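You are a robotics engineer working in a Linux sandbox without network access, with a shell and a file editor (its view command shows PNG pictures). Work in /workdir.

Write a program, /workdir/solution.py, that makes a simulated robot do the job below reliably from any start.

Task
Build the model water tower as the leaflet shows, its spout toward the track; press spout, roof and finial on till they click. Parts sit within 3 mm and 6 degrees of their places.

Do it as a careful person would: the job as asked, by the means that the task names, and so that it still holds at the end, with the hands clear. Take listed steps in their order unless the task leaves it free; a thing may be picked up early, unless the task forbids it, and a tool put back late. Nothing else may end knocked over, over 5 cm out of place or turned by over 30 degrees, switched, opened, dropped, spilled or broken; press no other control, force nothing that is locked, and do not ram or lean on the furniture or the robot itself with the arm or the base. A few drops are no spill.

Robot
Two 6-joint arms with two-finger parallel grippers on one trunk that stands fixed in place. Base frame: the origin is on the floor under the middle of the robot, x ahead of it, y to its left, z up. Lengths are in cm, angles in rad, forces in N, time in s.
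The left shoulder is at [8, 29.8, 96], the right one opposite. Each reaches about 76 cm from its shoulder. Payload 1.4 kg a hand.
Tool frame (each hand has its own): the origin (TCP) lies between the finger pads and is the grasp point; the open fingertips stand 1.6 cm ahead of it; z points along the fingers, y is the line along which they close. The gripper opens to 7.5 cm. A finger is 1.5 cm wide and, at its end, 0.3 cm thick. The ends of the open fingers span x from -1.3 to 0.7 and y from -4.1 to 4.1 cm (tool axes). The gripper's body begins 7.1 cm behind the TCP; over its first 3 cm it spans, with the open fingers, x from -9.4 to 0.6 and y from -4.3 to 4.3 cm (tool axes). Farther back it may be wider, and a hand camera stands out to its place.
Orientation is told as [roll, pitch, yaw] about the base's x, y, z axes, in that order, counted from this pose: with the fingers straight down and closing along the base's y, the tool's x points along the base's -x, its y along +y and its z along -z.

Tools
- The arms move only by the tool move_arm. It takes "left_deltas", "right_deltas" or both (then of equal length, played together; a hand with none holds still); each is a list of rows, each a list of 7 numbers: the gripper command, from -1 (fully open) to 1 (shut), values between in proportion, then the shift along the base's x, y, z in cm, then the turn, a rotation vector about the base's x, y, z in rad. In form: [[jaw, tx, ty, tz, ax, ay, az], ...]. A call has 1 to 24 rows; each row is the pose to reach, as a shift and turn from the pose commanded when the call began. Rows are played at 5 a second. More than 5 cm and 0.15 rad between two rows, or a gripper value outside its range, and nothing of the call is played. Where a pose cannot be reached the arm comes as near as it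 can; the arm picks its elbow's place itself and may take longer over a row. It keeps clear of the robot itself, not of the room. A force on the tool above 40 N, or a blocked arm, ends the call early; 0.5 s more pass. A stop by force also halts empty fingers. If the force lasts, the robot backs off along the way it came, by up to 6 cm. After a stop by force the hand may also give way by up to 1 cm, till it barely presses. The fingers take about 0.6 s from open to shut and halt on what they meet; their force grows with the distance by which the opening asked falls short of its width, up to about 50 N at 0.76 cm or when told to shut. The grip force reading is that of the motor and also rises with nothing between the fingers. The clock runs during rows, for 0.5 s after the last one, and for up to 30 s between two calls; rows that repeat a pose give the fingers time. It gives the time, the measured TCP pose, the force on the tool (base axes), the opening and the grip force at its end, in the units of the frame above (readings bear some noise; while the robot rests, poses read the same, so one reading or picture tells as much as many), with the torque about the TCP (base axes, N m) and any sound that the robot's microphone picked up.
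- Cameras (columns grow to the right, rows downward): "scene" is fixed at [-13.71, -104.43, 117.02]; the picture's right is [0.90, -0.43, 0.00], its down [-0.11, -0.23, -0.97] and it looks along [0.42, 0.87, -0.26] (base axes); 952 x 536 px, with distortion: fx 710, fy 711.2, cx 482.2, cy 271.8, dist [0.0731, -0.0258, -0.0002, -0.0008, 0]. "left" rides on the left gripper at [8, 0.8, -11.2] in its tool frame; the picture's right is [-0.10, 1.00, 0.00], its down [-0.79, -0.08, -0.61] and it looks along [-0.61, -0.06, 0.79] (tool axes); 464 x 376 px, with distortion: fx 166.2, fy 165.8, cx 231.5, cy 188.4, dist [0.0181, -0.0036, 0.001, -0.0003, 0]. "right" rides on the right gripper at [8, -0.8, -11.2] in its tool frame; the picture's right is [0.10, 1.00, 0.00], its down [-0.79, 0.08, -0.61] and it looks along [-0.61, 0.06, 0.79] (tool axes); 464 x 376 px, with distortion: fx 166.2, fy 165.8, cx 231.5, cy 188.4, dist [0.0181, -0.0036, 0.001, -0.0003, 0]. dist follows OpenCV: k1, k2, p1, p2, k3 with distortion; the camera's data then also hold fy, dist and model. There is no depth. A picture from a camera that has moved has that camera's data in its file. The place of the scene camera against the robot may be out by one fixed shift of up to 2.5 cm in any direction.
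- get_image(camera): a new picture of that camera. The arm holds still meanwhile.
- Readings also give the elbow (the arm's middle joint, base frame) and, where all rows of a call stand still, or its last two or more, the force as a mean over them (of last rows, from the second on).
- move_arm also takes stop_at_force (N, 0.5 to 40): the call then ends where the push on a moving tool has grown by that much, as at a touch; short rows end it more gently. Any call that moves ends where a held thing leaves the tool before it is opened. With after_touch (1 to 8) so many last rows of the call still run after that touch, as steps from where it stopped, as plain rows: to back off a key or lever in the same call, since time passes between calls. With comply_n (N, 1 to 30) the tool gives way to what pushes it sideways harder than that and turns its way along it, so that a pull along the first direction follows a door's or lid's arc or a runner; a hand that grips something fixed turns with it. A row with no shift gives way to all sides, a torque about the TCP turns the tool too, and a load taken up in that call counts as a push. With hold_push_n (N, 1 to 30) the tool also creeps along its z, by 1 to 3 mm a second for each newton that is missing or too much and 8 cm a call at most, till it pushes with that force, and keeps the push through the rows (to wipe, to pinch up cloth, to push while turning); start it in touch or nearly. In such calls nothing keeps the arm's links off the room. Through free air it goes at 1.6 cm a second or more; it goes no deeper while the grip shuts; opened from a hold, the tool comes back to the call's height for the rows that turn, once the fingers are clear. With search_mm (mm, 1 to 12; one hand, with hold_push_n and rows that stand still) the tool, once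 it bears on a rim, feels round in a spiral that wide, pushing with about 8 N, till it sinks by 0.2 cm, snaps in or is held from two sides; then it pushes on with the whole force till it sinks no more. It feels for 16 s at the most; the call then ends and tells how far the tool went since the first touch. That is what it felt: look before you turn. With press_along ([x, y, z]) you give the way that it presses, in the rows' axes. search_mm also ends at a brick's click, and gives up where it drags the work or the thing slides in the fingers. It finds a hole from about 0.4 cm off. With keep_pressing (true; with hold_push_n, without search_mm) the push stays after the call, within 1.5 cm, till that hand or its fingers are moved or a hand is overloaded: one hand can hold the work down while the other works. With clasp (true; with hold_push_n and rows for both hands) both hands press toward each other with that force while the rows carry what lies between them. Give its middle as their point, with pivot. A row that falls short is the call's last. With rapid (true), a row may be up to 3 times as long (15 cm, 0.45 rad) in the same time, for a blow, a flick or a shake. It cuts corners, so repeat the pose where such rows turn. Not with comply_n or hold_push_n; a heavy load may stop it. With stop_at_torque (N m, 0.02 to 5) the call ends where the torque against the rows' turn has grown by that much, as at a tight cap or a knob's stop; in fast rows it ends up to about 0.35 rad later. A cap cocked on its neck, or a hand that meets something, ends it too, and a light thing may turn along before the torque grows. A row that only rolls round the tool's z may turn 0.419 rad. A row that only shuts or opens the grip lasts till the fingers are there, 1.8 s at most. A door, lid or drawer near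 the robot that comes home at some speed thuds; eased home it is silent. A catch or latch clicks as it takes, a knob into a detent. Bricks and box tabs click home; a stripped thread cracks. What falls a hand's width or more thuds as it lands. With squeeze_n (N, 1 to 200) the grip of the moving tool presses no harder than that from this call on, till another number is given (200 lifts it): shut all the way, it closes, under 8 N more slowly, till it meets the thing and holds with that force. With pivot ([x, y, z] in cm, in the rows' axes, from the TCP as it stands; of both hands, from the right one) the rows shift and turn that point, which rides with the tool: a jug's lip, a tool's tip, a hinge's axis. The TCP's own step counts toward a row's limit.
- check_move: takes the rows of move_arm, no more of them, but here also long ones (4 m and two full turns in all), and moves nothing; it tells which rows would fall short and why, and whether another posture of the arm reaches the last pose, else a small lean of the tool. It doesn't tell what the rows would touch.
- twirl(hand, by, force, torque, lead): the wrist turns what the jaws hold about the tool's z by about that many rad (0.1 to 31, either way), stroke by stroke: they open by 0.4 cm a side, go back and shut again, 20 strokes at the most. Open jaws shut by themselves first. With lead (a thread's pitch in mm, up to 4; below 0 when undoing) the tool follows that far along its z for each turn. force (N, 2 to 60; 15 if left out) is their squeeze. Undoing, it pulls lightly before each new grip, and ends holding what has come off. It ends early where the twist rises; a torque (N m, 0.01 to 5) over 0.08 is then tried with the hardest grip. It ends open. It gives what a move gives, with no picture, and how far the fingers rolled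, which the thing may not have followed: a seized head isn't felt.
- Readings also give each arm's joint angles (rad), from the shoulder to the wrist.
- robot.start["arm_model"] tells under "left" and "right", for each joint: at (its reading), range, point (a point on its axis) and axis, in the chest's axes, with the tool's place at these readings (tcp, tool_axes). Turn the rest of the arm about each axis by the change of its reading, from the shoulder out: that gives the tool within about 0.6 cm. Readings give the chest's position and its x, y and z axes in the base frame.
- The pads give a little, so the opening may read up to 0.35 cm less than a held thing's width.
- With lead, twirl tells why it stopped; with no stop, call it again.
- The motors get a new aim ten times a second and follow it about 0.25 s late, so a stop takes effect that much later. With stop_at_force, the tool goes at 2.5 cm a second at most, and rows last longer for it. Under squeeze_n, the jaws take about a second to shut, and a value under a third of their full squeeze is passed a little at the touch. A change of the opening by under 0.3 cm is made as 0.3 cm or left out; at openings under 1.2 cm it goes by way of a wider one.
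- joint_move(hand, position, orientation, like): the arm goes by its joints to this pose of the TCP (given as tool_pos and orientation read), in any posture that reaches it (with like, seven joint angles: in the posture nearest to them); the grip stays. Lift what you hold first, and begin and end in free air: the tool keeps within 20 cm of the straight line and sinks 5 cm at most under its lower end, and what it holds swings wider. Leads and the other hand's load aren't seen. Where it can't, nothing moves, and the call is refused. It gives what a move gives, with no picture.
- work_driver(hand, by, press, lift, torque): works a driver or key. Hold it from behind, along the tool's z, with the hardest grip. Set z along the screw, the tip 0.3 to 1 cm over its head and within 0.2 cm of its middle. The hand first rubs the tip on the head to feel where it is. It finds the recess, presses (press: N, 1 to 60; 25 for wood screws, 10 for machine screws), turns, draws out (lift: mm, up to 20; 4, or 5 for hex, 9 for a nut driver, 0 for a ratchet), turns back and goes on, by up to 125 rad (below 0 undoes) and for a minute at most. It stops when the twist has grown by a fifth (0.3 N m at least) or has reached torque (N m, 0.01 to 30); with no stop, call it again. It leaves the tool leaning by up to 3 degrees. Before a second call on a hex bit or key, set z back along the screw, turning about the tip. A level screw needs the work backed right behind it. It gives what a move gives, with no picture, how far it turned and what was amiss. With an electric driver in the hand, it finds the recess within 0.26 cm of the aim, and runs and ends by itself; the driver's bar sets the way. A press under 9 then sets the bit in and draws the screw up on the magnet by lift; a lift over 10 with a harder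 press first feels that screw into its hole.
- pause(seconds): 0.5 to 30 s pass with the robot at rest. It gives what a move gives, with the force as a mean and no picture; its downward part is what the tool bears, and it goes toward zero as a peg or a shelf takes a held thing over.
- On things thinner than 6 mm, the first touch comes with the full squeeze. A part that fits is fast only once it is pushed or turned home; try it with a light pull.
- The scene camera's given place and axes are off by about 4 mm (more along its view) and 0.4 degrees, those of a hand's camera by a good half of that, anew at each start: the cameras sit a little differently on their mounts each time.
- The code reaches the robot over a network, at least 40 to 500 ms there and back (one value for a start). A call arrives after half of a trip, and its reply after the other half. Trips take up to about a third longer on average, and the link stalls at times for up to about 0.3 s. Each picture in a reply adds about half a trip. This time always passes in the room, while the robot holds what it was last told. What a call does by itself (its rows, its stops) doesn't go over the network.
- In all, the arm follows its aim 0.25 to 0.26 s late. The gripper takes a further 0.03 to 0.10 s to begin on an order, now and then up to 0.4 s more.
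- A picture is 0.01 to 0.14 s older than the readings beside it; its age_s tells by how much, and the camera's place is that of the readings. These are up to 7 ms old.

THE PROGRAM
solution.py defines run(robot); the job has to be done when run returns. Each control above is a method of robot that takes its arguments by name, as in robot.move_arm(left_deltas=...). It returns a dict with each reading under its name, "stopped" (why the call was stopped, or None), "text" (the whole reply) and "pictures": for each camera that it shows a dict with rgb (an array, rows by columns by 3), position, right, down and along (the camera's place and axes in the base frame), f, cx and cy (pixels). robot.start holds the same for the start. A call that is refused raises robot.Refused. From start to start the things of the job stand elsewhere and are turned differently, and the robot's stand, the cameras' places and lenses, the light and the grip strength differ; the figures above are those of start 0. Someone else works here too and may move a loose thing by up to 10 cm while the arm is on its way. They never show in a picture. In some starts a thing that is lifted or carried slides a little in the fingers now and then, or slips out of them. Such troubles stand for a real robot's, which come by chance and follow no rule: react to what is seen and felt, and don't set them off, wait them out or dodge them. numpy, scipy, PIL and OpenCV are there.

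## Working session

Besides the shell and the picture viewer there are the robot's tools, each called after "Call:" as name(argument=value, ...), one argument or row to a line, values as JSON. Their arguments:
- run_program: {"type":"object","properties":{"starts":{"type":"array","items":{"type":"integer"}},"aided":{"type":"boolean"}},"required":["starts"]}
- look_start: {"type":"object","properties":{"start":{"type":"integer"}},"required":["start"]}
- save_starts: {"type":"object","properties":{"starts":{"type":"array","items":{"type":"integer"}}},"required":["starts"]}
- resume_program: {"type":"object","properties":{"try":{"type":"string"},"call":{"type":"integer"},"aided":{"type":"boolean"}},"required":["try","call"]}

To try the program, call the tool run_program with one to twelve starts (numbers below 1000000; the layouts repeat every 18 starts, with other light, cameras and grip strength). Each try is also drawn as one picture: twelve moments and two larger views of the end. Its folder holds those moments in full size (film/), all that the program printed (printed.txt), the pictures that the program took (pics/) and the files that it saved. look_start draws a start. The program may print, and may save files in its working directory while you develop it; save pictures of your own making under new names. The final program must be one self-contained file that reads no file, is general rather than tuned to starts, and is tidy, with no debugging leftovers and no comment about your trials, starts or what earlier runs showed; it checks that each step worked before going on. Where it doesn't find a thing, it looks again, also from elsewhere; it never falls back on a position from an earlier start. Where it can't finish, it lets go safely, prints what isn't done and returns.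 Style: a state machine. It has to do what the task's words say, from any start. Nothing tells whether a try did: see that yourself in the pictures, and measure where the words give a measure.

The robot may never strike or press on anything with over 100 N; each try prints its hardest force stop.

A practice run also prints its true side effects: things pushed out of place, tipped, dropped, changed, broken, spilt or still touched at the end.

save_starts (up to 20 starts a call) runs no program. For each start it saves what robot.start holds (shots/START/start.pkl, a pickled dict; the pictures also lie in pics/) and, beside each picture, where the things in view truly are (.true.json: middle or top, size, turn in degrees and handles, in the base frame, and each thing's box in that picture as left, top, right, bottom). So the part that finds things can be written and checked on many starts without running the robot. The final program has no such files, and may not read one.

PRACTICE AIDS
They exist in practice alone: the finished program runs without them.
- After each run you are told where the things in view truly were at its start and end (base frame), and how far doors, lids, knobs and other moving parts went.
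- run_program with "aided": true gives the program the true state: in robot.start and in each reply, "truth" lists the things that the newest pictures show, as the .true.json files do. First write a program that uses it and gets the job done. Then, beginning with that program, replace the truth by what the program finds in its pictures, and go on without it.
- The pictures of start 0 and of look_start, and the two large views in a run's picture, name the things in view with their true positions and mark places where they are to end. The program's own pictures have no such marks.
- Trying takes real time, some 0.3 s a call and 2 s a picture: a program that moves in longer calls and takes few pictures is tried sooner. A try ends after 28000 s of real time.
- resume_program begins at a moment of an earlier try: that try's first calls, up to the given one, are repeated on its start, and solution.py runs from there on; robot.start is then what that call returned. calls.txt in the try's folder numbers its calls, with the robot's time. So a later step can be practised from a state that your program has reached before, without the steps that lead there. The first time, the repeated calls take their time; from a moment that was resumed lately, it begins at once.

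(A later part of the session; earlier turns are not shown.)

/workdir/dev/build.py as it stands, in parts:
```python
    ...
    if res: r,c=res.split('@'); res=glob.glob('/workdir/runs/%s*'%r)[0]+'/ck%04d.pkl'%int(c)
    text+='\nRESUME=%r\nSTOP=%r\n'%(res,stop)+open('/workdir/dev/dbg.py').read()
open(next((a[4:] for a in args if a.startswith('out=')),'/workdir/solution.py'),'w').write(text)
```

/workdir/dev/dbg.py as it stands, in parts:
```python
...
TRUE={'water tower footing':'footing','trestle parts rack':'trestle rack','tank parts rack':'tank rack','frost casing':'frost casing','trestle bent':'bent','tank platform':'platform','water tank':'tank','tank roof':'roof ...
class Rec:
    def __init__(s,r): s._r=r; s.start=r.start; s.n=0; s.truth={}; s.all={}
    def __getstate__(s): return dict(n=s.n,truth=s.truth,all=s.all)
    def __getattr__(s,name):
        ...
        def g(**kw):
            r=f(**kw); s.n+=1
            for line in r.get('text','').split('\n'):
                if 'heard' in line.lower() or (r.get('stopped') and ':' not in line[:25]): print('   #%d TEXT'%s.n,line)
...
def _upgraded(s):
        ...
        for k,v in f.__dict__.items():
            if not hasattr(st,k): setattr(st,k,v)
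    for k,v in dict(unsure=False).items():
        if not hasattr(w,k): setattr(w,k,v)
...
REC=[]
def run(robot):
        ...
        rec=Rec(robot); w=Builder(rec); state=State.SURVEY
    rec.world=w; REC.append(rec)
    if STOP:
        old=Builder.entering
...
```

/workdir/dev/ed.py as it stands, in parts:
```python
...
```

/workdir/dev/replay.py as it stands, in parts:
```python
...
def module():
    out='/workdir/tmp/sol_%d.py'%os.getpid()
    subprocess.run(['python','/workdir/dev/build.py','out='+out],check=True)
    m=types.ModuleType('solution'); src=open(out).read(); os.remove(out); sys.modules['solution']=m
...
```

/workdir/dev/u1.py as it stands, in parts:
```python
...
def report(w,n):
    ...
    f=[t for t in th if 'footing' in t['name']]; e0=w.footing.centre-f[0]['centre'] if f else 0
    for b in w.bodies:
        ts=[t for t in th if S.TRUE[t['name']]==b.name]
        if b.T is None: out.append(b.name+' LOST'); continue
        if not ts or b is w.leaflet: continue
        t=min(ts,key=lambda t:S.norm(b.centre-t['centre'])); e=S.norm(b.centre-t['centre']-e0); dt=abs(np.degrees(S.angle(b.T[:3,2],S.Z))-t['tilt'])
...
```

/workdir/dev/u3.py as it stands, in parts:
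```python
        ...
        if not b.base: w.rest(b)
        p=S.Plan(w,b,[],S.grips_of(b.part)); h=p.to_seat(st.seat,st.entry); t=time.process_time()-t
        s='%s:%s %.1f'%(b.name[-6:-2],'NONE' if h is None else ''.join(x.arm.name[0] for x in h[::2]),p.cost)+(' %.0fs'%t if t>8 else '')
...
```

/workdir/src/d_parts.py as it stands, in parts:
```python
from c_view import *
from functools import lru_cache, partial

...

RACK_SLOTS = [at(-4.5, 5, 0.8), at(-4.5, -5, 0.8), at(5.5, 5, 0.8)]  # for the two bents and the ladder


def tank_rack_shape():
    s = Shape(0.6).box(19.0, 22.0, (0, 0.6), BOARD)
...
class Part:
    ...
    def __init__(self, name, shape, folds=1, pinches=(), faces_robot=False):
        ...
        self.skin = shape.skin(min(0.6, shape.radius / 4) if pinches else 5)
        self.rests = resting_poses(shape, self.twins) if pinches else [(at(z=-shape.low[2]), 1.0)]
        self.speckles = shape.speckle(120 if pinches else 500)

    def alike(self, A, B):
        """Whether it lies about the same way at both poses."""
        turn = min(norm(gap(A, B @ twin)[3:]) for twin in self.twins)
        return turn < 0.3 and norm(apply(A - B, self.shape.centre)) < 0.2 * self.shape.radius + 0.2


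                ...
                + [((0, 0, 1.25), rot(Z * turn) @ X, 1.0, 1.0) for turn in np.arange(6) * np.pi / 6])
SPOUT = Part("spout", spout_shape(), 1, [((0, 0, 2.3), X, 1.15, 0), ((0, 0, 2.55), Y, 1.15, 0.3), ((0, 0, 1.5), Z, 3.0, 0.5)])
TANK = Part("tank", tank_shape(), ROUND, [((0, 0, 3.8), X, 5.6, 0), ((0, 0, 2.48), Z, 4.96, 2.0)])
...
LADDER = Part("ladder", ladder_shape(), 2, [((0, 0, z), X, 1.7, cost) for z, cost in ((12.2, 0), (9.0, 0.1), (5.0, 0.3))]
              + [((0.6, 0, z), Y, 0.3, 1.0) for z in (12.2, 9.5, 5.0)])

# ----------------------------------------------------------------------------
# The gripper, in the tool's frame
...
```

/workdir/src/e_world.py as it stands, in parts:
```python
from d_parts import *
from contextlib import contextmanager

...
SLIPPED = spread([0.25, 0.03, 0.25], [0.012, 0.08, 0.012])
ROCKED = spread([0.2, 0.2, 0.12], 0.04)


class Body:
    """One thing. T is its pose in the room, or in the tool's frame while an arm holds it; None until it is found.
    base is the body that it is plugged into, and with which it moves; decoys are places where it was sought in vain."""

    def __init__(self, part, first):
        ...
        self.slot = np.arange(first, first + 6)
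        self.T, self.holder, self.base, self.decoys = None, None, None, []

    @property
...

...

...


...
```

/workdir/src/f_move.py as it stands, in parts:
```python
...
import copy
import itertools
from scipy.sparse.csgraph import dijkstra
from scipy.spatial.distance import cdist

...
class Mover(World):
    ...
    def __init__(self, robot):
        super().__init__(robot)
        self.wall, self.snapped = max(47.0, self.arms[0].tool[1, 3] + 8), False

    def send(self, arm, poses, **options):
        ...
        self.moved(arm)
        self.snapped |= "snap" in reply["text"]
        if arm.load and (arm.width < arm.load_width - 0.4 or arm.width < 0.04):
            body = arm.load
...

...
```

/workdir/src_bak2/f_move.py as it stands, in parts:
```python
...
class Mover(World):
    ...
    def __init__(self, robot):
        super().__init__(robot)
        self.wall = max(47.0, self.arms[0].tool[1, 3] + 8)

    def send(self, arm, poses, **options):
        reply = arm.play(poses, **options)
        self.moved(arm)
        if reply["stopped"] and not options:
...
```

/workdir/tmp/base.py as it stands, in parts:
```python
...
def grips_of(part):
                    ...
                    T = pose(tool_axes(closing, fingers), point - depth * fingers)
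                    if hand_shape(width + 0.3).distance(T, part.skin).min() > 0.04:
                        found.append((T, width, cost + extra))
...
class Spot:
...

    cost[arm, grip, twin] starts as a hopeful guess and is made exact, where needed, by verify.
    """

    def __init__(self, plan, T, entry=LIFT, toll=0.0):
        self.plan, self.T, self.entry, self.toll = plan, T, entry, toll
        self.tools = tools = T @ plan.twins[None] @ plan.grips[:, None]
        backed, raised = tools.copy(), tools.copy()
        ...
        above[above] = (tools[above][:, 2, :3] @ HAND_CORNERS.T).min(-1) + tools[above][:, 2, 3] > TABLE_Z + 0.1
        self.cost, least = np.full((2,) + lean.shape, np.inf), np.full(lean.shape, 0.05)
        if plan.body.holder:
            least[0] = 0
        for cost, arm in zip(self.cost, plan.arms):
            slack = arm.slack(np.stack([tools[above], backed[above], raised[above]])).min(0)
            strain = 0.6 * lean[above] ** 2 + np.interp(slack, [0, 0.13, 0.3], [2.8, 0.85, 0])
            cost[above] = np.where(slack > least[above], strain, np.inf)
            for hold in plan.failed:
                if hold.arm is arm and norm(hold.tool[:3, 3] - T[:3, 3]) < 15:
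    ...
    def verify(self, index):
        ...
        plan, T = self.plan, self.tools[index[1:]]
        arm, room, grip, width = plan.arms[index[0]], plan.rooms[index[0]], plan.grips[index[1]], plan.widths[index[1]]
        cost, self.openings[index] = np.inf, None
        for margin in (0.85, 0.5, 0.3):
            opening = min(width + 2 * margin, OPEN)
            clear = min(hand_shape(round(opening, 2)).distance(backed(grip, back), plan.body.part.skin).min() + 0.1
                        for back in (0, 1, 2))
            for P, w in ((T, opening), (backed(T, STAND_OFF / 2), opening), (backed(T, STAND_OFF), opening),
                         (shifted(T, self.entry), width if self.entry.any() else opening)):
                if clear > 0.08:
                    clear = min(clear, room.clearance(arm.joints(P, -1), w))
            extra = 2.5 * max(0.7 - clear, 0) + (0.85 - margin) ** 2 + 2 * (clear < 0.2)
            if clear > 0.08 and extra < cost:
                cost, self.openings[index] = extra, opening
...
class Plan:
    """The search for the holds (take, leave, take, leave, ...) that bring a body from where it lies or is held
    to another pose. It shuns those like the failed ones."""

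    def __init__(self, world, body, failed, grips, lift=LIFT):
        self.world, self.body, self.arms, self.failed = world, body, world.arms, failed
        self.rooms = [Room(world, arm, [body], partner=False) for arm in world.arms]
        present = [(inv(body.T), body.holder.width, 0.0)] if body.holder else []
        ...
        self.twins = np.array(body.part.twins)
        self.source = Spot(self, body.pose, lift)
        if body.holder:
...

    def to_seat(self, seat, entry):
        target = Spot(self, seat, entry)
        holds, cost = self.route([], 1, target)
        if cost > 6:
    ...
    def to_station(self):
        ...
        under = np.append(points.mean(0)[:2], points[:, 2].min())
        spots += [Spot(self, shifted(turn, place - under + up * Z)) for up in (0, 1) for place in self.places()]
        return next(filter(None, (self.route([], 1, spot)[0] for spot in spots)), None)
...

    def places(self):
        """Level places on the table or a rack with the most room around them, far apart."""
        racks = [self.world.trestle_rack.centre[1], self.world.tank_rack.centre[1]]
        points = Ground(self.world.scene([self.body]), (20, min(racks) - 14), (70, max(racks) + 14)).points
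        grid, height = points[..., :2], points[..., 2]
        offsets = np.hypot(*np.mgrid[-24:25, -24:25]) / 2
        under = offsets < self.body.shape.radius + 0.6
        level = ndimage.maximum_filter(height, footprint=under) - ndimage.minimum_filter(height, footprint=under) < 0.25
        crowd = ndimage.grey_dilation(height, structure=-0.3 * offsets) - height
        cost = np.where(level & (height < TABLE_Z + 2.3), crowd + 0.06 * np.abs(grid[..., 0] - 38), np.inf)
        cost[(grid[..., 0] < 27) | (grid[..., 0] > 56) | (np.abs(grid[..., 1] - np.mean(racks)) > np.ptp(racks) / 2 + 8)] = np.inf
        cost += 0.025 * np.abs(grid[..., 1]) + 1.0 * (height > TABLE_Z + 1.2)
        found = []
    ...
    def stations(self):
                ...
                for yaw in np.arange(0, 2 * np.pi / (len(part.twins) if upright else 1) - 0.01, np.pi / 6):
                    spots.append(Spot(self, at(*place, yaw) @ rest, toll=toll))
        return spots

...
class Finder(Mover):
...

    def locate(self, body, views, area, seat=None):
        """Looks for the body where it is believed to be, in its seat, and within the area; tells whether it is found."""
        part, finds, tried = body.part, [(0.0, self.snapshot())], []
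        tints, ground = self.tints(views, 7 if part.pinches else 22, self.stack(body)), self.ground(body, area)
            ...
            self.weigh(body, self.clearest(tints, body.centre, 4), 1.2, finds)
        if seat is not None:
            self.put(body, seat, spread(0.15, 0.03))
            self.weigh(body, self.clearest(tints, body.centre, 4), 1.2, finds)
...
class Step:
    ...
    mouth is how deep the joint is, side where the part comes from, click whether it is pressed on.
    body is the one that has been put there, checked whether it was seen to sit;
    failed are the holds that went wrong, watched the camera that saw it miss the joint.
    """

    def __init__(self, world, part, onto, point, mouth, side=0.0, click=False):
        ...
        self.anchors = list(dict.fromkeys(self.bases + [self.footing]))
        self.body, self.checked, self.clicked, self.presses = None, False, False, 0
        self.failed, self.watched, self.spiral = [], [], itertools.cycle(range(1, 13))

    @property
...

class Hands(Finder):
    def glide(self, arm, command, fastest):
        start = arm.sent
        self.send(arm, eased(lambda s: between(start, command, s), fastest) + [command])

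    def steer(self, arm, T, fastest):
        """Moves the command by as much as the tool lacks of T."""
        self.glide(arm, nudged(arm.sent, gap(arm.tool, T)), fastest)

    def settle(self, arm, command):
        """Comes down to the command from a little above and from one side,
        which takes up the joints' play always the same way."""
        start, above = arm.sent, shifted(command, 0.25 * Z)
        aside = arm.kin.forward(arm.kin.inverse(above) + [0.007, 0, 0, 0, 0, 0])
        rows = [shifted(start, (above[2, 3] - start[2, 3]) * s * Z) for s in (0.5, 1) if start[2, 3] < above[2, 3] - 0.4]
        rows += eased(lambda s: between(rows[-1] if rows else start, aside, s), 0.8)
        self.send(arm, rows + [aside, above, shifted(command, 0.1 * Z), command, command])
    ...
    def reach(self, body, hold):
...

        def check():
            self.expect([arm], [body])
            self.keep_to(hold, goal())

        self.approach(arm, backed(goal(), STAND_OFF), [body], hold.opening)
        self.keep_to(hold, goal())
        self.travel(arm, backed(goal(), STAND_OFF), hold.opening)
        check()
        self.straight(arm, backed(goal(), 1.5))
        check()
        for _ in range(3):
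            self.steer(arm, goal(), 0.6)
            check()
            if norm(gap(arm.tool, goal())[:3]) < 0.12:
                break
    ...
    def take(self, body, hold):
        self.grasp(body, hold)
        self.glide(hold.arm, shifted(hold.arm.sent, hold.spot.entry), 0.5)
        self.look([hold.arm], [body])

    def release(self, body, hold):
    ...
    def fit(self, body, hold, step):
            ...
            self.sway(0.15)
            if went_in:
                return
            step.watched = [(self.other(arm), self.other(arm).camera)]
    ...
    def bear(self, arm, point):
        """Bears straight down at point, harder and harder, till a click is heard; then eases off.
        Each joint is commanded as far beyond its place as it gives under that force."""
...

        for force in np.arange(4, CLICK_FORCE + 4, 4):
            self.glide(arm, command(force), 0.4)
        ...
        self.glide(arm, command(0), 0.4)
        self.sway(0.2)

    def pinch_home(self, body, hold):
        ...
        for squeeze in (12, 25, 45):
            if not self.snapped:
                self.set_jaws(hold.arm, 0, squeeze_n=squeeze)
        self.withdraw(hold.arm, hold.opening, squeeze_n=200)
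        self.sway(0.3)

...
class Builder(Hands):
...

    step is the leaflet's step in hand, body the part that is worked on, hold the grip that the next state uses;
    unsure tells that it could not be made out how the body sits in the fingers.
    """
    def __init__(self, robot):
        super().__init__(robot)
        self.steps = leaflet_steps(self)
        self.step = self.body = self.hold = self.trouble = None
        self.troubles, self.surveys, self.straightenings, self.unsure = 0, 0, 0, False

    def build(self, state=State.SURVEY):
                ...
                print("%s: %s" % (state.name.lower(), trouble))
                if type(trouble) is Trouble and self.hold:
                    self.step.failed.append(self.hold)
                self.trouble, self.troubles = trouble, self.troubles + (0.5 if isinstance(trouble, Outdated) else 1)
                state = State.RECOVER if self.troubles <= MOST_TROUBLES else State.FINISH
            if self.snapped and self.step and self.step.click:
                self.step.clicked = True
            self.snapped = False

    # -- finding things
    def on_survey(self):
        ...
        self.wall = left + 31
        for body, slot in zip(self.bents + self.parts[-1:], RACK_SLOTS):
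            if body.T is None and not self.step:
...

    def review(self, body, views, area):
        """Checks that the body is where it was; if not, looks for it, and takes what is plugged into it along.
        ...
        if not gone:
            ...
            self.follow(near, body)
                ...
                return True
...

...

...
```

```bash
cd /workdir/dev; cat > /tmp/e1.py <<'EOF'
import sys; sys.path.insert(0,'/workdir/dev')
from ed import *
# 1 places
cut('g','    def places(self):','        grid, height = points','''    def places(self):
        """Level places on the table or a rack with the most room around them, far apart.
        The table is known to reach as far as what stands on it."""
        stands = self.world.known(self.world.parts)
        feet = np.vstack([apply(body.T, body.shape.vertices) for body in stands])
        feet = feet[feet[:, 2] < TABLE_Z + 1, :2]
        points = Ground(self.world.scene([self.body]), feet.min(0), feet.max(0)).points
''')
sub('g','''        cost[(grid[..., 0] < 27) | (grid[..., 0] > 56) | (np.abs(grid[..., 1] - np.mean(racks)) > np.ptp(racks) / 2 + 8)] = np.inf
''','''        edges = ConvexHull(feet).equations
        outside = (grid @ edges[:, :2].T + edges[:, 2]).max(-1) > -0.5 * self.body.shape.radius
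        cost[outside | (grid[..., 0] < 25) | (grid[..., 0] > 56)] = np.inf
''')
# 2 dense skin
sub('d','''        self.rests = resting''','''        self.fine_skin = shape.skin(0.2) if pinches else None
        self.rests = resting''')
sub('g','distance(T, part.skin).min() > 0.04','distance(T, part.fine_skin).min() > 0.04')
sub('d','((0, 0, 2.55), Y, 1.15, 0.3)','((0, 0, 2.7), Y, 1.15, 0.3)')
sub('g','''            clear = min(hand_shape(round(opening, 2)).distance(backed(grip, back), plan.body.part.skin).min() + 0.1
                        for back in (0, 1, 2))
''','''            clear = plan.play(index[1], opening) + 0.1
''')
sub('g','''        arm, room, grip, width = plan.arms[index[0]], plan.rooms[index[0]], plan.grips[index[1]], plan.widths[index[1]]
        cost, self.openings[index] = np.inf, None
''','''        arm, room, width = plan.arms[index[0]], plan.rooms[index[0]], plan.widths[index[1]]
        cost, least, self.openings[index] = np.inf, 0.03 + self.reserves[index[1]], None
''')
sub('g','''                if clear > 0.08:
''','''                if clear > least:
''')
sub('g','if clear > 0.08 and extra < cost:','if clear > least and extra < cost:')
# 6 margins
sub('g','''    cost[arm, grip, twin] starts as a hopeful guess and is made exact, where needed, by verify.
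    """

    def __init__(self, plan, T, entry=LIFT, toll=0.0):
''','''    cost[arm, grip, twin] starts as a hopeful guess and is made exact, where needed, by verify.
    reserve is what a hold must leave to spare, in rad at the joints and in cm around the hand.
    """

    def __init__(self, plan, T, reserve, entry=LIFT, toll=0.0):
''')
sub('g','''        self.cost, least = np.full((2,) + lean.shape, np.inf), np.full(lean.shape, 0.05)
        if plan.body.holder:
            least[0] = 0
''','''        self.cost, self.reserves = np.full((2,) + lean.shape, np.inf), np.full(len(lean), reserve)
        if plan.body.holder:
            self.reserves[0] = 0
''')
sub('g','cost[above] = np.where(slack > least[above], strain, np.inf)','cost[above] = np.where(slack > self.reserves[above.nonzero()[0]], strain, np.inf)')
sub('g','for hold in plan.failed:','for hold in plan.body.failed:')
sub('g','''    to another pose. It shuns those like the failed ones."""

    def __init__(self, world, body, failed, grips, lift=LIFT):
        self.world, self.body, self.arms, self.failed = world, body, world.arms, failed
''','''    to another pose. It shuns holds like those that failed, and places like those where the body has lain."""

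    def __init__(self, world, body, grips, lift=LIFT):
        self.world, self.body, self.arms, self.plays = world, body, world.arms, {}
''')
sub('g','self.source = Spot(self, body.pose, lift)','self.source = Spot(self, body.pose, 0.025, lift)')
sub('g','''    def to_seat(self, seat, entry):
        target = Spot(self, seat, entry)
''','''    def play(self, grip, opening):
        """How far the opened fingers keep from the body itself on their way to that grip."""
        if (grip, opening) not in self.plays:
            hand, skin = hand_shape(round(opening, 2)), self.body.part.fine_skin
            self.plays[grip, opening] = min(hand.distance(backed(self.grips[grip], back), skin).min() for back in (0, 1, 2))
        return self.plays[grip, opening]

    def to_seat(self, seat, entry):
        target = Spot(self, seat, 0.05, entry)
''')
sub('g','spots += [Spot(self, shifted(turn, place - under + up * Z)) for up','spots += [Spot(self, shifted(turn, place - under + up * Z), 0.05) for up')
sub('g','''                    spots.append(Spot(self, at(*place, yaw) @ rest, toll=toll))
''','''                    T = at(*place, yaw) @ rest
                    visits = sum(part.alike(T, before, 4) for before in self.body.visited)
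                    spots.append(Spot(self, T, 0.11, toll=toll + 4 * visits))
''')
sub('d','''    def alike(self, A, B):
        """Whether it lies about the same way at both poses."""
        turn = min(norm(gap(A, B @ twin)[3:]) for twin in self.twins)
        return turn < 0.3 and norm(apply(A - B, self.shape.centre)) < 0.2 * self.shape.radius + 0.2
''','''    def alike(self, A, B, within=0.2):
        """Whether it lies about the same way at both poses."""
        near = norm(apply(A - B, self.shape.centre)) < 0.2 * self.shape.radius + within
        return near and min(norm(gap(A, B @ twin)[3:]) for twin in self.twins) < 0.3
''')
sub('e','''    base is the body that it is plugged into, and with which it moves; decoys are places where it was sought in vain."""
''','''    base is the body that it is plugged into, and with which it moves. decoys are places where it was sought in vain,
    visited the poses from which it was taken, failed the holds on it that went wrong."""
''')
sub('e','''        self.T, self.holder, self.base, self.decoys = None, None, None, []
''','''        self.T = self.holder = self.base = None
        self.decoys, self.visited, self.failed = [], [], []
''')
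sub('i','''    body is the one that has been put there, checked whether it was seen to sit;
    failed are the holds that went wrong, watched the camera that saw it miss the joint.
''','''    body is the one that has been put there; sat tells that it was seen to sit, checked that this still counts.
    watched is the camera that saw it miss the joint.
''')
sub('i','''        self.body, self.checked, self.clicked, self.presses = None, False, False, 0
        self.failed, self.watched, self.spiral = [], [], itertools.cycle(range(1, 13))
''','''        self.body, self.sat, self.checked, self.clicked = None, False, False, False
        self.presses, self.watched, self.spiral = 0, [], itertools.cycle(range(1, 13))
''')
# 3 reach
sub('i','''        def check():
            self.expect([arm], [body])
            self.keep_to(hold, goal())

        self.approach(arm, backed(goal(), STAND_OFF), [body], hold.opening)
        self.keep_to(hold, goal())
        self.travel(arm, backed(goal(), STAND_OFF), hold.opening)
        check()
        self.straight(arm, backed(goal(), 1.5))
        check()
        for _ in range(3):
            self.steer(arm, goal(), 0.6)
            check()
''','''        def check(look):
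            look([arm], [body])
            self.keep_to(hold, goal())

        self.approach(arm, backed(goal(), STAND_OFF), [body], hold.opening)
        self.keep_to(hold, goal())
        self.travel(arm, backed(goal(), STAND_OFF), hold.opening)
        check(self.expect)
        self.straight(arm, backed(goal(), 1.5))
        check(self.look)
        for _ in range(3):
            self.steer(arm, goal(), 0.6)
            check(self.look)
''')
sub('i','''        self.grasp(body, hold)
        self.glide(hold.arm, shifted(hold.arm.sent, hold.spot.entry), 0.5)
''','''        self.grasp(body, hold)
        body.visited.append(hold.spot.T)
        self.glide(hold.arm, shifted(hold.arm.sent, hold.spot.entry), 0.5)
''')
# 7 sounds
sub('f','''        self.wall, self.snapped = max(47.0, self.arms[0].tool[1, 3] + 8), False
''','''        self.wall = max(47.0, self.arms[0].tool[1, 3] + 8)

    def hear(self, arm, sound):
        """A sound was heard while the arm moved."""
''')
sub('f','''        self.snapped |= "snap" in reply["text"]
''','''        for sound in re.findall(r"\\b(?:snap|pop)\\b", reply["text"].partition("heard")[2]):
            self.hear(arm, sound)
''')
sub('f','import itertools\n','import itertools\nimport re\n')
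sub('i','''class Hands(Finder):
''','''class Hands(Finder):
    """The moves that touch things. step is the leaflet's step in hand."""

    def __init__(self, robot):
        super().__init__(robot)
        self.steps, self.step = leaflet_steps(self), None

    def hear(self, arm, sound):
        """A snap tells that the nearest part that is to be pressed on has clicked home, a pop that it has come off."""
        steps = [step for step in self.steps
                 if step.click and step.clicked == (sound == "pop") and (step.body or step is self.step)]
        if steps:
            step = min(steps, key=lambda step: norm((step.seat - arm.tool)[:3, 3]))
            step.clicked, step.checked = sound == "snap", False

''')
cut('i','        for force in np.arange(4, CLICK_FORCE + 4, 4):','        self.sway(0.2)','''        commands = []
        for force in np.arange(4, CLICK_FORCE + 4, 4):
            commands.append(command(force))
            self.glide(arm, commands[-1], 0.4)
            drift = gap(start, arm.read)
            print("     bear", arm.name, force, arm.force, drift)  #DBG
            if self.step.clicked or arm.force[2] > CLICK_FORCE or norm(drift[:2]) > 0.7 or drift[2] < -2:
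                break
        self.send(arm, commands[::-1] + commands[:1])
''')
sub('i','till a click is heard; then eases off.','till a click is heard; then eases off the same way.')
sub('i','            if not self.snapped:\n','            if not self.step.clicked:\n')
# state machine
sub('k','''    step is the leaflet's step in hand, body the part that is worked on, hold the grip that the next state uses;
''','''    body is the part that is worked on, hold the grip that the next state uses;
''')
sub('k','''        self.steps = leaflet_steps(self)
        self.step = self.body = self.hold = self.trouble = None
''','''        self.body = self.hold = self.trouble = None
''')
sub('k','''                if type(trouble) is Trouble and self.hold:
                    self.step.failed.append(self.hold)
''','''                if self.hold and (type(trouble) is Trouble or state in (State.TAKE, State.REGRIP)):
                    self.body.failed.append(self.hold)
''')
sub('k','''            if self.snapped and self.step and self.step.click:
                self.step.clicked = True
            self.snapped = False
''','')
cut('k','        for body, slot in zip(self.bents','    def review(','''        for body in self.parts:
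            if body.T is None and not self.step and self.slots(body):
                self.plug(body, self.trestle_rack, self.slots(body)[0], IN_SLOT)
        for body in sorted(self.parts, key=lambda body: (not body.base, -body.shape.radius * (body.part is not CASING or 0.7))):
            if body.base and not body.holder:
                if absent(self.glance(body, views), body) and not (body.part is CASING and self.platform.base):
                    self.doubt([body])
            elif not body.holder and not self.review(body, views, ((20, right - 18), (68, left + 22))):
                body.T = None
        return State.SURVEY if self.surveys == 1 and len(self.known()) < len(self.bodies) else State.CHOOSE

    def doubt(self, bodies):
        """Those of the bodies that are built in have to be checked again."""
        for step in self.steps:
            step.checked &= step.body not in bodies

    def glance(self, body, views):
        """Follows the body in the nearest of the views, and gives these."""
        near = sorted(views, key=lambda view: norm(view.T[:3, 3] - body.centre))[:4]
        self.follow(near, body)
        print("      review", body.name, " ".join("%.2f/%.0f%s" % (f.match, f.count, "" if f.good else "!") for f in [view.fits[body] for view in near]))  #DBG
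        return near

''')
cut('k','            near = sorted(views, key=lambda view: norm(view.T[:3, 3] - body.centre))[:4]\n            self.follow(near, body)\n            fits, gone','        before, riders','''            near = self.glance(body, views)
            match, gone = overall([view.fits[body] for view in near]), absent(near, body)
            if not gone and (body.base or match > (0.55 if body.part.pinches else 0.45)):
                return True
''')
sub('k','''        if not self.locate(body, views, area, self.step.seat if due else None):
            self.restore(before)
            return not gone or bool(riders) and bool(body.part.pinches)
''','''        if not self.locate(body, views, area, self.slots(body) + ([self.step.seat] if due else [])):
            self.restore(before)
            return not gone or bool(riders) and bool(body.part.pinches)
''')
sub('k','self.locate(body, views, area, self.step.seat if near_seat else None)):','self.locate(body, views, area, [self.step.seat] * int(near_seat))):')
sub('k','''        if not body.base:
            self.rest(body)
''','''        slot = next((slot for slot in self.slots(body) if body.part.alike(body.T, slot)), None)
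        if slot is not None:
            body.base = self.trestle_rack
        elif not body.base:
            self.rest(body)
''')
sub('h','''    def locate(self, body, views, area, seat=None):
        """Looks for the body where it is believed to be, in its seat, and within the area; tells whether it is found."""
''','''    def slots(self, body):
        """The poses in the rack's free slots for such a body."""
        poses = [self.trestle_rack.T @ T for part, T in RACK_SLOTS if part is body.part]
        return [T for T in poses if all(norm((T - other.pose)[:3, 3]) > 2 for other in self.known([body]))]

    def locate(self, body, views, area, seats):
        """Looks for the body where it is believed to be, in the seats and in the area; tells whether it is found."""
''')
sub('h','''        if seat is not None:
            self.put''','''        for seat in seats:
            self.put''')
sub('d','''RACK_SLOTS = [at(-4.5, 5, 0.8), at(-4.5, -5, 0.8), at(5.5, 5, 0.8)]  # for the two bents and the ladder


''','')
sub('d','''              + [((0.6, 0, z), Y, 0.3, 1.0) for z in (12.2, 9.5, 5.0)])
''','''              + [((0.6, 0, z), Y, 0.3, 1.0) for z in (12.2, 9.5, 5.0)])
RACK_SLOTS = [(BENT, at(-4.5, 5, 0.8)), (BENT, at(-4.5, -5, 0.8)), (LADDER, at(5.5, 5, 0.8))]
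''')
sub('e','ROCKED = spread([0.2, 0.2, 0.12], 0.04)\n','ROCKED = spread([0.2, 0.2, 0.12], 0.04)\nIN_SLOT = spread(0.1, 0.02)\n')
sub('k','''                step.body, step.clicked = None, False
''','''                step.body, step.sat, step.clicked = None, False, False
''')
sub('k','plan = Plan(self, body, step.failed, grips_of(body.part))','plan = Plan(self, body, grips_of(body.part))')
sub('k','Plan(self, self.body, self.step.failed, press_grips','Plan(self, self.body, press_grips')
sub('k','Plan(self, arm.load, [], grips_of','Plan(self, arm.load, grips_of')
sub('k','''        for _ in range(2):
            views.append(self.close_view(body, views, (0.45, 0.75, 1.05)))
        self.loosen''','''        with suppress(Trouble):
            for _ in range(2):
                views.append(self.close_view(body, views, (0.45, 0.75, 1.05)))
        if not body.holder:
            raise Missing(body)
        self.loosen''')
sub('e','from contextlib import contextmanager','from contextlib import contextmanager, suppress')
sub('k','''        self.set_down(self.body, self.hold)
        return State.CHOOSE
''','''        self.troubles += 0.25
        self.set_down(self.body, self.hold)
        return State.CHOOSE
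''')
sub('k','return State.PRESS if step.to_press and steep and not self.snapped else State.RELEASE','return State.PRESS if step.to_press and steep else State.RELEASE')
sub('k','''        if not self.snapped:
            step.presses += 1
            step.failed.append(self.hold)
''','''        step.presses += 1
        if not step.clicked:
            body.failed.append(self.hold)
''')
sub('k','''        if not seen(views, body):
            body.base = None
            raise Missing(body)
        if not step.sits(body) and not step.clicked:
''','''        if absent(views, body) if step.sat else not seen(views, body):
            body.base = None
            raise Missing(body)
        if not step.sits(body) and not step.clicked:
''')
sub('k','step.body, step.checked, body.base = body, True, step.base','step.body, step.sat, step.checked, body.base = body, True, True, step.base')
sub('k','''            for step in self.steps:
                if touched and step.body in self.step.bases + [self.body]:
                    step.checked = False
            self.sway(0.2 * touched)
''','''            if touched:
                self.doubt(self.step.bases + [self.body])
                self.sway(0.2)
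''')
sub('k','from functools import lru_cache, partial','from functools import partial')
sub('d','from functools import lru_cache, partial','from functools import lru_cache')
EOF
python /tmp/e1.py && python - <<'EOF'
s=open('/workdir/dev/dbg.py').read()
s=s.replace("r=f(**kw); s.n+=1\n","r=f(**kw); s.n+=1; s.last=r.get('text','')\n            if s.n>CAP: raise KeyboardInterrupt\n")
s=s.replace("class Rec:\n","CAP=1300\nclass Rec:\n")
s=s.replace("    for k,v in dict(unsure=False).items():","    for b in w.bodies:\n        for k in ('visited','failed'):\n            if not hasattr(b,k): setattr(b,k,[])\n    for k,v in dict(unsure=False).items():")
s=s.replace("            if not hasattr(st,k): setattr(st,k,v)\n","            if not hasattr(st,k): setattr(st,k,st.checked if k=='sat' else v)\n")
s=s.replace("    rec.world=w; REC.append(rec)\n","    rec.world=w; REC.append(rec); globals()['CAP']=rec.n+CAP\n")
open('/workdir/dev/dbg.py','w').write(s)
import re
for f in ('u3.py',):
    s=open('/workdir/dev/'+f).read().replace("S.Plan(w,b,[],","S.Plan(w,b,"); open('/workdir/dev/'+f,'w').write(s)
EOF
grep -n "snapped\|step.failed" ../src/*.py; cat replay.py | head -30
```

```text
"""Replays the looks of a run from a checkpoint with the present src.  from replay import *"""
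import sys,os,glob,json,re,subprocess,types,builtins
import numpy as np, cv2
def module():
    out='/workdir/tmp/sol_%d.py'%os.getpid()
    subprocess.run(['python','/workdir/dev/build.py','out='+out],check=True)
    m=types.ModuleType('solution'); src=open(out).read(); os.remove(out); sys.modules['solution']=m
    exec(compile(src,'sol','exec'),m.__dict__); m.print=builtins.print; m.World.look=m._look
    return m
S=module(); np.set_printoptions(precision=3,suppress=True,linewidth=200)
def rundir(name): return sorted(glob.glob('/workdir/runs/%s'%name.replace('_','_start')))[0]
IDX={}
def picture(d,n):
    if d not in IDX:
        fs=sorted((x for x in glob.glob(d+'/pics/*.json') if 'true' not in x and '/000_' not in x),key=lambda x:int(os.path.basename(x).split('_')[0]))
        ns=[int(l.split()[0]) for l in open(d+'/calls.txt') if 'get_image' in l]
        IDX[d]=dict(zip(ns[::-1],fs[::-1]))
    f=[IDX[d][n]]
    p=json.load(open(f[0])); p['rgb']=cv2.imread(f[0][:-4]+'png')[...,::-1].copy()
    return f[0].split('_')[-1][:-5],p
class Stub:
    def get_image(s,camera): return {'pictures':{camera:s.p[camera]}}
class Replay:
    def __init__(s,name,call):
        s.d=rundir(name); s.n=call
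        s.w,s.state=S.Up(open(s.d+'/ck%04d.pkl'%call,'rb')).load()
        s.kind={int(l.split()[0]):l.split()[-1] for l in open(s.d+'/calls.txt')}
        s.stub=Stub(); s.stub.p={}
        for a in s.w.arms:
            a.robot=s.stub
```

```bash
cd /workdir/dev; export OMP_NUM_THREADS=1; python - <<'EOF'
from ed import *
sub('i','            if went_in:\n','            if went_in or step.clicked:\n')
EOF
cat > /tmp/t9.py <<'EOF'
import sys; sys.path.insert(0,'/workdir/dev')
from u7 import *
import time
w=ck('023_59',26); b=w.body; st=w.step
print(b.name,b.T.round(2)); 
for x in w.known(): print(x.name,x.centre.round(1),round(np.degrees(yaw_of(x.T))))
t=time.time(); p=Plan(w,b,grips_of(b.part)); print(len(p.grips),[np.isfinite(p.source.cost[a]).sum() for a in (0,1)])
h=p.to_seat(st.seat,st.entry); print(p.cost,time.time()-t, h and [(x.arm.name,x.tool[:3,3].round(1),x.tool[:3,2].round(2),x.opening) for x in h])
print(p.places())
p=Plan(w,b,grips_of(b.part))
idx=[tuple(i) for i in np.argwhere(np.isfinite(p.source.cost))]
ok=[]
from collections import Counter
C=Counter()
for i in idx:
    c0=p.source.cost[i]; p.source.verify(i)
    if np.isfinite(p.source.cost[i]): ok.append((p.source.cost[i],i))
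    else:
        T=p.source.tools[i[1:]]; a=p.arms[i[0]]
        C[why(p.rooms[i[0]],a.joints(T,-1),p.widths[i[1]]+.6)[0][0].split('@')[0]]+=1
print(len(idx),len(ok),C)
for c,i in sorted(ok)[:8]: print(round(c,2),i,p.source.tools[i[1:]][:3,3].round(1),p.source.tools[i[1:]][:3,2].round(2),p.source.tools[i[1:]][:3,1].round(2))
EOF
python /tmp/t9.py; grep -n "no way" ../runs/023_start59/log.txt | head -3; python lg.py 023_59 20 40 b
```

```text
frost casing [[  0.16   0.01   0.99  52.66]
 [ -0.99   0.     0.16 -21.67]
 [ -0.    -1.     0.01  72.98]
 [  0.     0.     0.     1.  ]]
footing [52.9  9.7 73. ] -173
trestle rack [ 40.7 -18.5  72.8] -90
tank rack [40.2 30.8 72.8] -89
leaflet [75.1  2.  85.2] -96
frost casing [ 56.1 -21.1  73. ] -81
bent [ 45.7 -13.9  76.5] -90
bent [ 35.6 -14.   76.5] -90
platform [32.7 37.7 74.3] 131
spout [34.7 28.5 73.1] -102
tank [49.  37.1 74.8] 2
roof [31.2 20.4 74.1] -1
finial [38.3 20.3 72.7] 108
ladder [ 45.7 -24.   79.2] -89
702 [np.int64(0), np.int64(56)]
inf 0.8595097064971924 None
[array([38.069,  0.936, 72.   ]), array([39.569, 11.936, 72.   ]), array([39.569, 25.436, 72.577]), array([50.069,  5.936, 74.002])]
56 0 Counter({'[ 2.   0.8 12.8]': 56})
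31:plan: there is no way to move the frost casing
48:plan: there is no way to move the frost casing
65:plan: there is no way to move the frost casing
== 20 CHOOSE 
== 20 INSPECT frost casing
      found 219 frost casing [55.968 -21.087 72.99 ] [0.987 0.158 0.003] 0.77/92 0.62/90
      found 216 frost casing [55.994 -21.069 72.992] [-0.987 -0.158 -0.003] 0.76/92 0.63/91
      upright -1.77 [-0.987 -0.162 -0.007]
== 26 PLAN frost casing
      truth [56.2 -20.8 73. ] (100.0, 90) est [56.063 -21.108 73.001] -81 90
plan: there is no way to move the frost casing
== 26 RECOVER frost casing
== 26 CHOOSE frost casing
      truth [56.2 -20.8 73. ] (100.0, 90) est [56.063 -21.108 73.001] -81 90
== 26 INSPECT frost casing
      found 216 frost casing [56.046 -21.144 73.004] [0.987 0.16 0.015] 0.81/75 0.74/91
      found 211 frost casing [56.054 -21.111 73.005] [0.987 0.161 0.008] 0.59/91 0.74/91
      upright 1.43 [0.987 0.161 0.007]
== 34 PLAN frost casing
      truth [56.2 -20.8 73. ] (100.0, 90) est [56.053 -21.112 73.003] -81 90
plan: there is no way to move the frost casing
== 34 RECOVER frost casing
== 34 CHOOSE frost casing
      truth [56.2 -20.8 73. ] (100.0, 90) est [56.053 -21.112 73.003] -81 90
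== 34 INSPECT frost casing
```

```bash
cd /workdir/dev; export OMP_NUM_THREADS=1; cat > /tmp/t9.py <<'EOF'
import sys; sys.path.insert(0,'/workdir/dev')
from u7 import *
w=ck('023_59',26); b=w.body; st=w.step
a=w.arms[1]; room=Room(w,a,[b],partner=False)
for z in (5.7,3.9,2.5,1.2):
  for sense in (1,-1):
    out=[]
    for lean in range(-60,61,12):
        P=apply(b.T,[0,0,z]); cl=sense*b.T[:3,0]
        f=rot(b.T[:3,0]*np.radians(lean))@-Z
        T=pose(tool_axes(cl,f),P-0.6*f); q=a.joints(T,-9)
        if q is None: out.append('%d:-'%lean); continue
        s=min(a.slack(np.array([T,backed(T,3.5),shifted(T,LIFT)])))
        out.append('%d:%.2f/%s'%(lean,s,why(room,q,2.6)[0][1]))
    print(z,sense,f.round(1),' '.join(out))
print(a.kin.limits if hasattr(a.kin,'limits') else a.kin.__dict__.keys())
EOF
python /tmp/t9.py; grep -n "class Kinematics" -A80 ../src/a_geom.py
```

```text
5.7 1 [ 0.9  0.1 -0.5] -60:-1.00/nan -48:-1.00/nan -36:-1.00/nan -24:-1.00/nan -12:-1.00/nan 0:-1.06/0.05 12:-1.05/-0.04 24:-1.05/-1.86 36:-1.05/-3.02 48:-1.06/-3.52 60:-1.06/-4.85
5.7 -1 [ 0.9  0.1 -0.5] -60:-1.00/nan -48:-1.00/nan -36:-1.00/nan -24:-1.00/nan -12:-1.00/nan 0:-1.00/nan 12:0.01/-0.28 24:0.61/-0.23 36:0.96/-0.42 48:0.98/-0.67 60:0.65/-3.46
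3.9 1 [ 0.9  0.1 -0.5] -60:-1.00/nan -48:-1.00/nan -36:-1.00/nan -24:-1.00/nan -12:-1.06/-0.07 0:-1.06/0.04 12:-1.05/-0.55 24:-1.05/-2.42 36:-1.05/-1.58 48:-1.06/-3.19 60:-1.06/-4.86
3.9 -1 [ 0.9  0.1 -0.5] -60:-1.00/nan -48:-1.00/nan -36:-1.00/nan -24:-1.00/nan -12:-1.00/nan 0:-1.00/nan 12:0.28/-0.06 24:0.75/-0.41 36:1.07/-0.24 48:0.89/-1.47 60:0.60/-2.57
2.5 1 [ 0.9  0.1 -0.5] -60:-1.00/nan -48:-1.00/nan -36:-1.00/nan -24:-1.00/nan -12:-1.06/-0.07 0:-1.06/-0.5 12:-1.05/-0.32 24:-1.05/-2.08 36:-1.05/-2.02 48:-1.06/-2.82 60:-1.06/-4.87
2.5 -1 [ 0.9  0.1 -0.5] -60:-1.00/nan -48:-1.00/nan -36:-1.00/nan -24:-1.00/nan -12:-1.00/nan 0:-1.00/nan 12:0.43/-0.44 24:0.85/-0.45 36:1.08/-0.34 48:0.82/-1.6 60:0.55/-2.58
1.2 1 [ 0.9  0.1 -0.5] -60:-1.00/nan -48:-1.00/nan -36:-1.00/nan -24:-1.00/nan -12:-1.06/-0.08 0:-1.05/-0.34 12:-1.05/-0.54 24:-1.05/-1.09 36:-1.05/-1.99 48:-1.05/-2.83 60:-1.06/-4.88
1.2 -1 [ 0.9  0.1 -0.5] -60:-1.00/nan -48:-1.00/nan -36:-1.00/nan -24:-1.00/nan -12:-1.00/nan 0:-0.20/0.03 12:0.55/-0.08 24:0.93/-0.15 36:1.01/-0.17 48:0.76/-1.3 60:0.51/-2.59
[[-2.583  3.019]
 [-1.536  2.059]
 [ 0.035  3.054]
 [-1.536  1.536]
 [ 0.035  3.107]
 [-2.059  2.059]]
126:class Kinematics:
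127-    def __init__(self, model, chest):
128-        self.at = np.array(model["at"])[REAL_JOINTS]
129-        self.limits = np.array(model["range"])[REAL_JOINTS]
130-        self.points = apply(chest, np.array(model["point"])[REAL_JOINTS])
131-        self.axes = unit(np.array(model["axis"])[REAL_JOINTS] @ chest[:3, :3].T)
132-        u, _, vt = np.linalg.svd(np.array(model["tool_axes"]).T)
133-        self.tool = chest @ pose(u @ vt, model["tcp"])
134-        p, a = self.points, self.axes
135-        wrist = p[5] + a[5] * ((p[4] - p[5]) @ a[5])
136-        self.wrist_in_tool = apply(inv(self.tool), wrist)
137-        out = unit(np.cross(a[1], Z))
138-        self.azimuth = math.atan2(out[1], out[0])
139-        flat = [np.array([(v - p[0]) @ out, v[2]]) for v in (p[1], p[2], p[3], wrist)]
140-        self.shoulder = flat[0]
141-        self.lengths = [norm(flat[i + 1] - flat[i]) for i in range(3)]
142-        self.slopes = [math.atan2(*(flat[i + 1] - flat[i])[::-1]) for i in range(3)]
143-        self.turn_sense = np.sign(a[0, 2])
144-        hand = unit(wrist - p[3])
145-        self.yaw_sense = np.sign(a[4] @ np.cross(hand, a[1]))
146-        along = a[5] * np.sign(a[5] @ self.tool[:3, 2])
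147-        self.roll_sense = np.sign(a[5] @ along)
148-        self.yaw_at = math.asin(along @ a[1])
149-        across = self.tool[:3, :3].T @ np.cross(hand, a[1])
150-        self.roll_at = math.atan2(across[1], across[0])
151-
152-    def chain(self, q):
153-        """The joints' points and axes, and the tool's pose, at the joint angles q."""
154-        T = np.eye(4)
155-        points, axes = np.zeros((6, 3)), np.zeros((6, 3))
156-        for i in range(6):
157-            points[i], axes[i] = apply(T, self.points[i]), T[:3, :3] @ self.axes[i]
158-            R = rot(self.axes[i] * (q[i] - self.at[i]))
159-            T = T @ pose(R, self.points[i] - R @ self.points[i])
160-        return points, axes, T @ self.tool
161-
162-    def forward(self, q):
163-        return self.chain(q)[2]
164-
165-    def inverse(self, T):
166-        """The joint angles for the tool pose (or poses) T with the elbow up; NaN beyond reach."""
167-        R = T[..., :3, :3]
168-        w, along = R @ self.wrist_in_tool + T[..., :3, 3], R[..., 2]
169-        dx, dy = w[..., 0] - self.points[0, 0], w[..., 1] - self.points[0, 1]
170-        azimuth = np.arctan2(dy, dx)
171-        ca, sa = np.cos(azimuth), np.sin(azimuth)
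172-        slope = np.arctan2(along[..., 2], along[..., 0] * ca + along[..., 1] * sa)
173-        slope = slope - 2 * np.pi * (slope > np.pi / 2)
174-        cs, ss = np.cos(slope), np.sin(slope)
175-        a, b, c = self.lengths
176-        r, h = np.hypot(dx, dy) - c * cs - self.shoulder[0], w[..., 2] - c * ss - self.shoulder[1]
177-        d = np.hypot(r, h)
178-        d = np.where((abs(a - b) + 5 < d) & (d < a + b), d, np.nan)
179-        upper = np.arctan2(h, r) + np.arccos((a * a + d * d - b * b) / (2 * a * d))
180-        fore = upper - np.arccos((d * d - a * a - b * b) / (2 * a * b))
181-        pitch = [self.slopes[0] - upper, self.slopes[1] - fore, self.slopes[2] - slope]
182-        across = np.einsum("...i,...ij->...j", np.stack([-ss * ca, -ss * sa, cs], -1), R)
183-        yaw = np.arcsin(np.clip(along[..., 1] * ca - along[..., 0] * sa, -1, 1))
184-        roll = np.arctan2(across[..., 1], across[..., 0])
185-        return wrap(self.at + np.stack([self.turn_sense * (azimuth - self.azimuth), pitch[0], pitch[1] - pitch[0],
186-                                        pitch[2] - pitch[1], self.yaw_sense * (yaw - self.yaw_at),
187-                                        -self.roll_sense * (roll - self.roll_at)], -1))
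188-
189-    def slack(self, q):
190-        """How far (rad) the joints keep from their limits and from a stretched elbow or a folded wrist."""
191-        low, high = self.limits[:, 0] + [0, 0, 0.58, 0, 0.12, 0], self.limits[:, 1] - [0, 0, 0.1, 0, 0.12, 0]
192-        return np.nan_to_num(np.minimum(q - low, high - q).min(-1), nan=-1.0)
```

```bash
cd /workdir/dev; export OMP_NUM_THREADS=1; cat > /tmp/t9.py <<'EOF'
import sys; sys.path.insert(0,'/workdir/dev')
from u7 import *
w=ck('023_59',26); b=w.body; st=w.step
p=Plan(w,b,grips_of(b.part))
idx=[tuple(i) for i in np.argwhere(np.isfinite(p.source.cost))]
for i in idx[::3]:
    T=p.source.tools[i[1:]]; a=p.arms[i[0]]
    print(T[:3,3].round(1),T[:3,2].round(2),T[:3,1].round(1),[why(p.rooms[i[0]],a.joints(P,-1),p.widths[i[1]]+.6)[0] for P in (T,backed(T,3.5))])
print([ (g[0][:3,3].round(2),g[0][:3,2].round(2)) for g in grips_of(CASING)][:3])
EOF
python /tmp/t9.py | cut -c1-220
```

```text
[ 57.4 -20.9  73.8] [ 0.74  0.12 -0.66] [-0.2  1.   0. ] [('[ 2.   0.8 12.8]@[ -4.4  -0.  -16.6]', -0.58), ('[ 2.   0.8 12.8]@[ -1.6   0.  -12.5]', 0.19)]
[ 57.3 -20.9  74.1] [ 0.67  0.11 -0.74] [-0.2  1.   0. ] [('[ 2.   0.8 12.8]@[  5.   -0.2 -12.2]', -0.46), ('[ 2.   0.8 12.8]@[  2.   -0.2 -12.2]', -0.46)]
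[ 57.7 -20.8  74.1] [ 0.5   0.08 -0.86] [-0.2  1.   0. ] [('[ 2.   0.8 12.8]@[  7.6  -1.6 -10.6]', -0.33), ('[ 2.   0.8 12.8]@[  5.   -0.2 -12.2]', -0.44)]
[ 57.7 -20.8  74.3] [ 0.41  0.07 -0.91] [-0.2  1.   0. ] [('[ 2.   0.8 12.8]@[  7.6  -1.6 -12.9]', -0.43), ('[ 2.   0.8 12.8]@[  7.6  -1.6 -10.6]', -0.37)]
[ 58.  -20.8  74.2] [ 0.21  0.04 -0.98] [-0.2  1.   0. ] [('[ 2.   0.8 12.8]@[  9.9  -1.6 -12.9]', -0.4), ('[ 2.   0.8 12.8]@[  9.9  -1.6 -10.6]', -0.35)]
[ 57.2 -20.9  74. ] [ 0.74  0.12 -0.66] [-0.2  1.   0. ] [('[ 2.   0.8 12.8]@[ -4.4  -0.  -16.6]', -0.55), ('[ 2.   0.8 12.8]@[ -1.6   0.  -12.5]', 0.01)]
[ 57.6 -20.9  74. ] [ 0.59  0.1  -0.81] [-0.2  1.   0. ] [('[ 2.   0.8 12.8]@[  7.6  -1.6 -10.6]', -0.48), ('[ 2.   0.8 12.8]@[  4.    0.  -12.2]', -0.25)]
[ 57.6 -20.9  74.3] [ 0.5   0.08 -0.86] [-0.2  1.   0. ] [('[ 2.   0.8 12.8]@[  7.6  -1.6 -10.6]', -0.41), ('[ 2.   0.8 12.8]@[  5.   -0.2 -12.2]', -0.46)]
[ 57.9 -20.8  74.2] [ 0.31  0.05 -0.95] [-0.2  1.   0. ] [('[ 2.   0.8 12.8]@[  9.9  -1.6 -10.6]', -0.47), ('[ 2.   0.8 12.8]@[  7.6  -1.6 -10.6]', 0.17)]
[ 58.  -20.8  74.4] [ 0.21  0.04 -0.98] [-0.2  1.   0. ] [('[ 2.   0.8 12.8]@[  9.9  -1.6 -12.9]', -0.41), ('[ 2.   0.8 12.8]@[  9.9  -1.6 -10.6]', -0.11)]
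[ 55.7 -21.2  73.9] [ 0.67  0.11 -0.74] [-0.2  1.   0. ] [('[ 2.   0.8 12.8]@[  2.   -0.2 -12.2]', -0.31), ('[ 2.   0.8 12.8]@[ -1.6   0.  -12.5]', 0.62)]
[ 55.7 -21.2  74.2] [ 0.59  0.1  -0.81] [-0.2  1.   0. ] [('[ 2.   0.8 12.8]@[  4.    0.  -12.2]', -0.32), ('[ 2.   0.8 12.8]@[  2.   -0.2 -12.2]', 0.06)]
[ 56.  -21.1  74.1] [ 0.41  0.07 -0.91] [-0.2  1.   0. ] [('[ 2.   0.8 12.8]@[  7.6  -1.6 -10.6]', -0.12), ('[ 2.   0.8 12.8]@[  5.   -0.2 -12.2]', 0.16)]
[ 56.1 -21.1  74.4] [ 0.31  0.05 -0.95] [-0.2  1.   0. ] [('[ 2.   0.8 12.8]@[  7.6  -1.6 -10.6]', -0.42), ('[ 2.   0.8 12.8]@[  7.6  -1.6 -10.6]', 0.19)]
[ 55.6 -21.2  73.8] [ 0.74  0.12 -0.66] [-0.2  1.   0. ] [('[ 2.   0.8 12.8]@[ -4.4  -0.  -16.6]', -1.25), ('[ 2.   0.8 12.8]@[ -1.8  -0.8 -11.4]', -0.42)]
[ 55.5 -21.2  74.1] [ 0.67  0.11 -0.74] [-0.2  1.   0. ] [('[ 2.   0.8 12.8]@[  2.   -0.2 -12.2]', -0.39), ('[ 2.   0.8 12.8]@[ -1.8  -0.8 -11.4]', 0.55)]
[ 55.9 -21.1  74. ] [ 0.5   0.08 -0.86] [-0.2  1.   0. ] [('[ 2.   0.8 12.8]@[  5.   -0.2 -12.2]', -0.45), ('[ 2.   0.8 12.8]@[  4.    0.  -12.2]', 0.3)]
[ 55.9 -21.1  74.3] [ 0.41  0.07 -0.91] [-0.2  1.   0. ] [('[ 2.   0.8 12.8]@[  7.6  -1.6 -10.6]', -0.01), ('[ 2.   0.8 12.8]@[  5.   -0.2 -12.2]', 0.4)]
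[ 56.3 -21.1  74.2] [ 0.21  0.04 -0.98] [-0.2  1.   0. ] [('[ 2.   0.8 12.8]@[  7.6  -1.6 -12.9]', -0.04), ('[ 2.   0.8 12.8]@[  7.6  -1.6 -10.6]', 0.13)]
[(array([0. , 0. , 4.5]), array([ 0., -0.,  1.])), (array([0.  , 0.  , 4.25]), array([ 0., -0.,  1.])), (array([0.  , 0.13, 4.51]), array([ 0.  , -0.1 ,  0.99]))]
```

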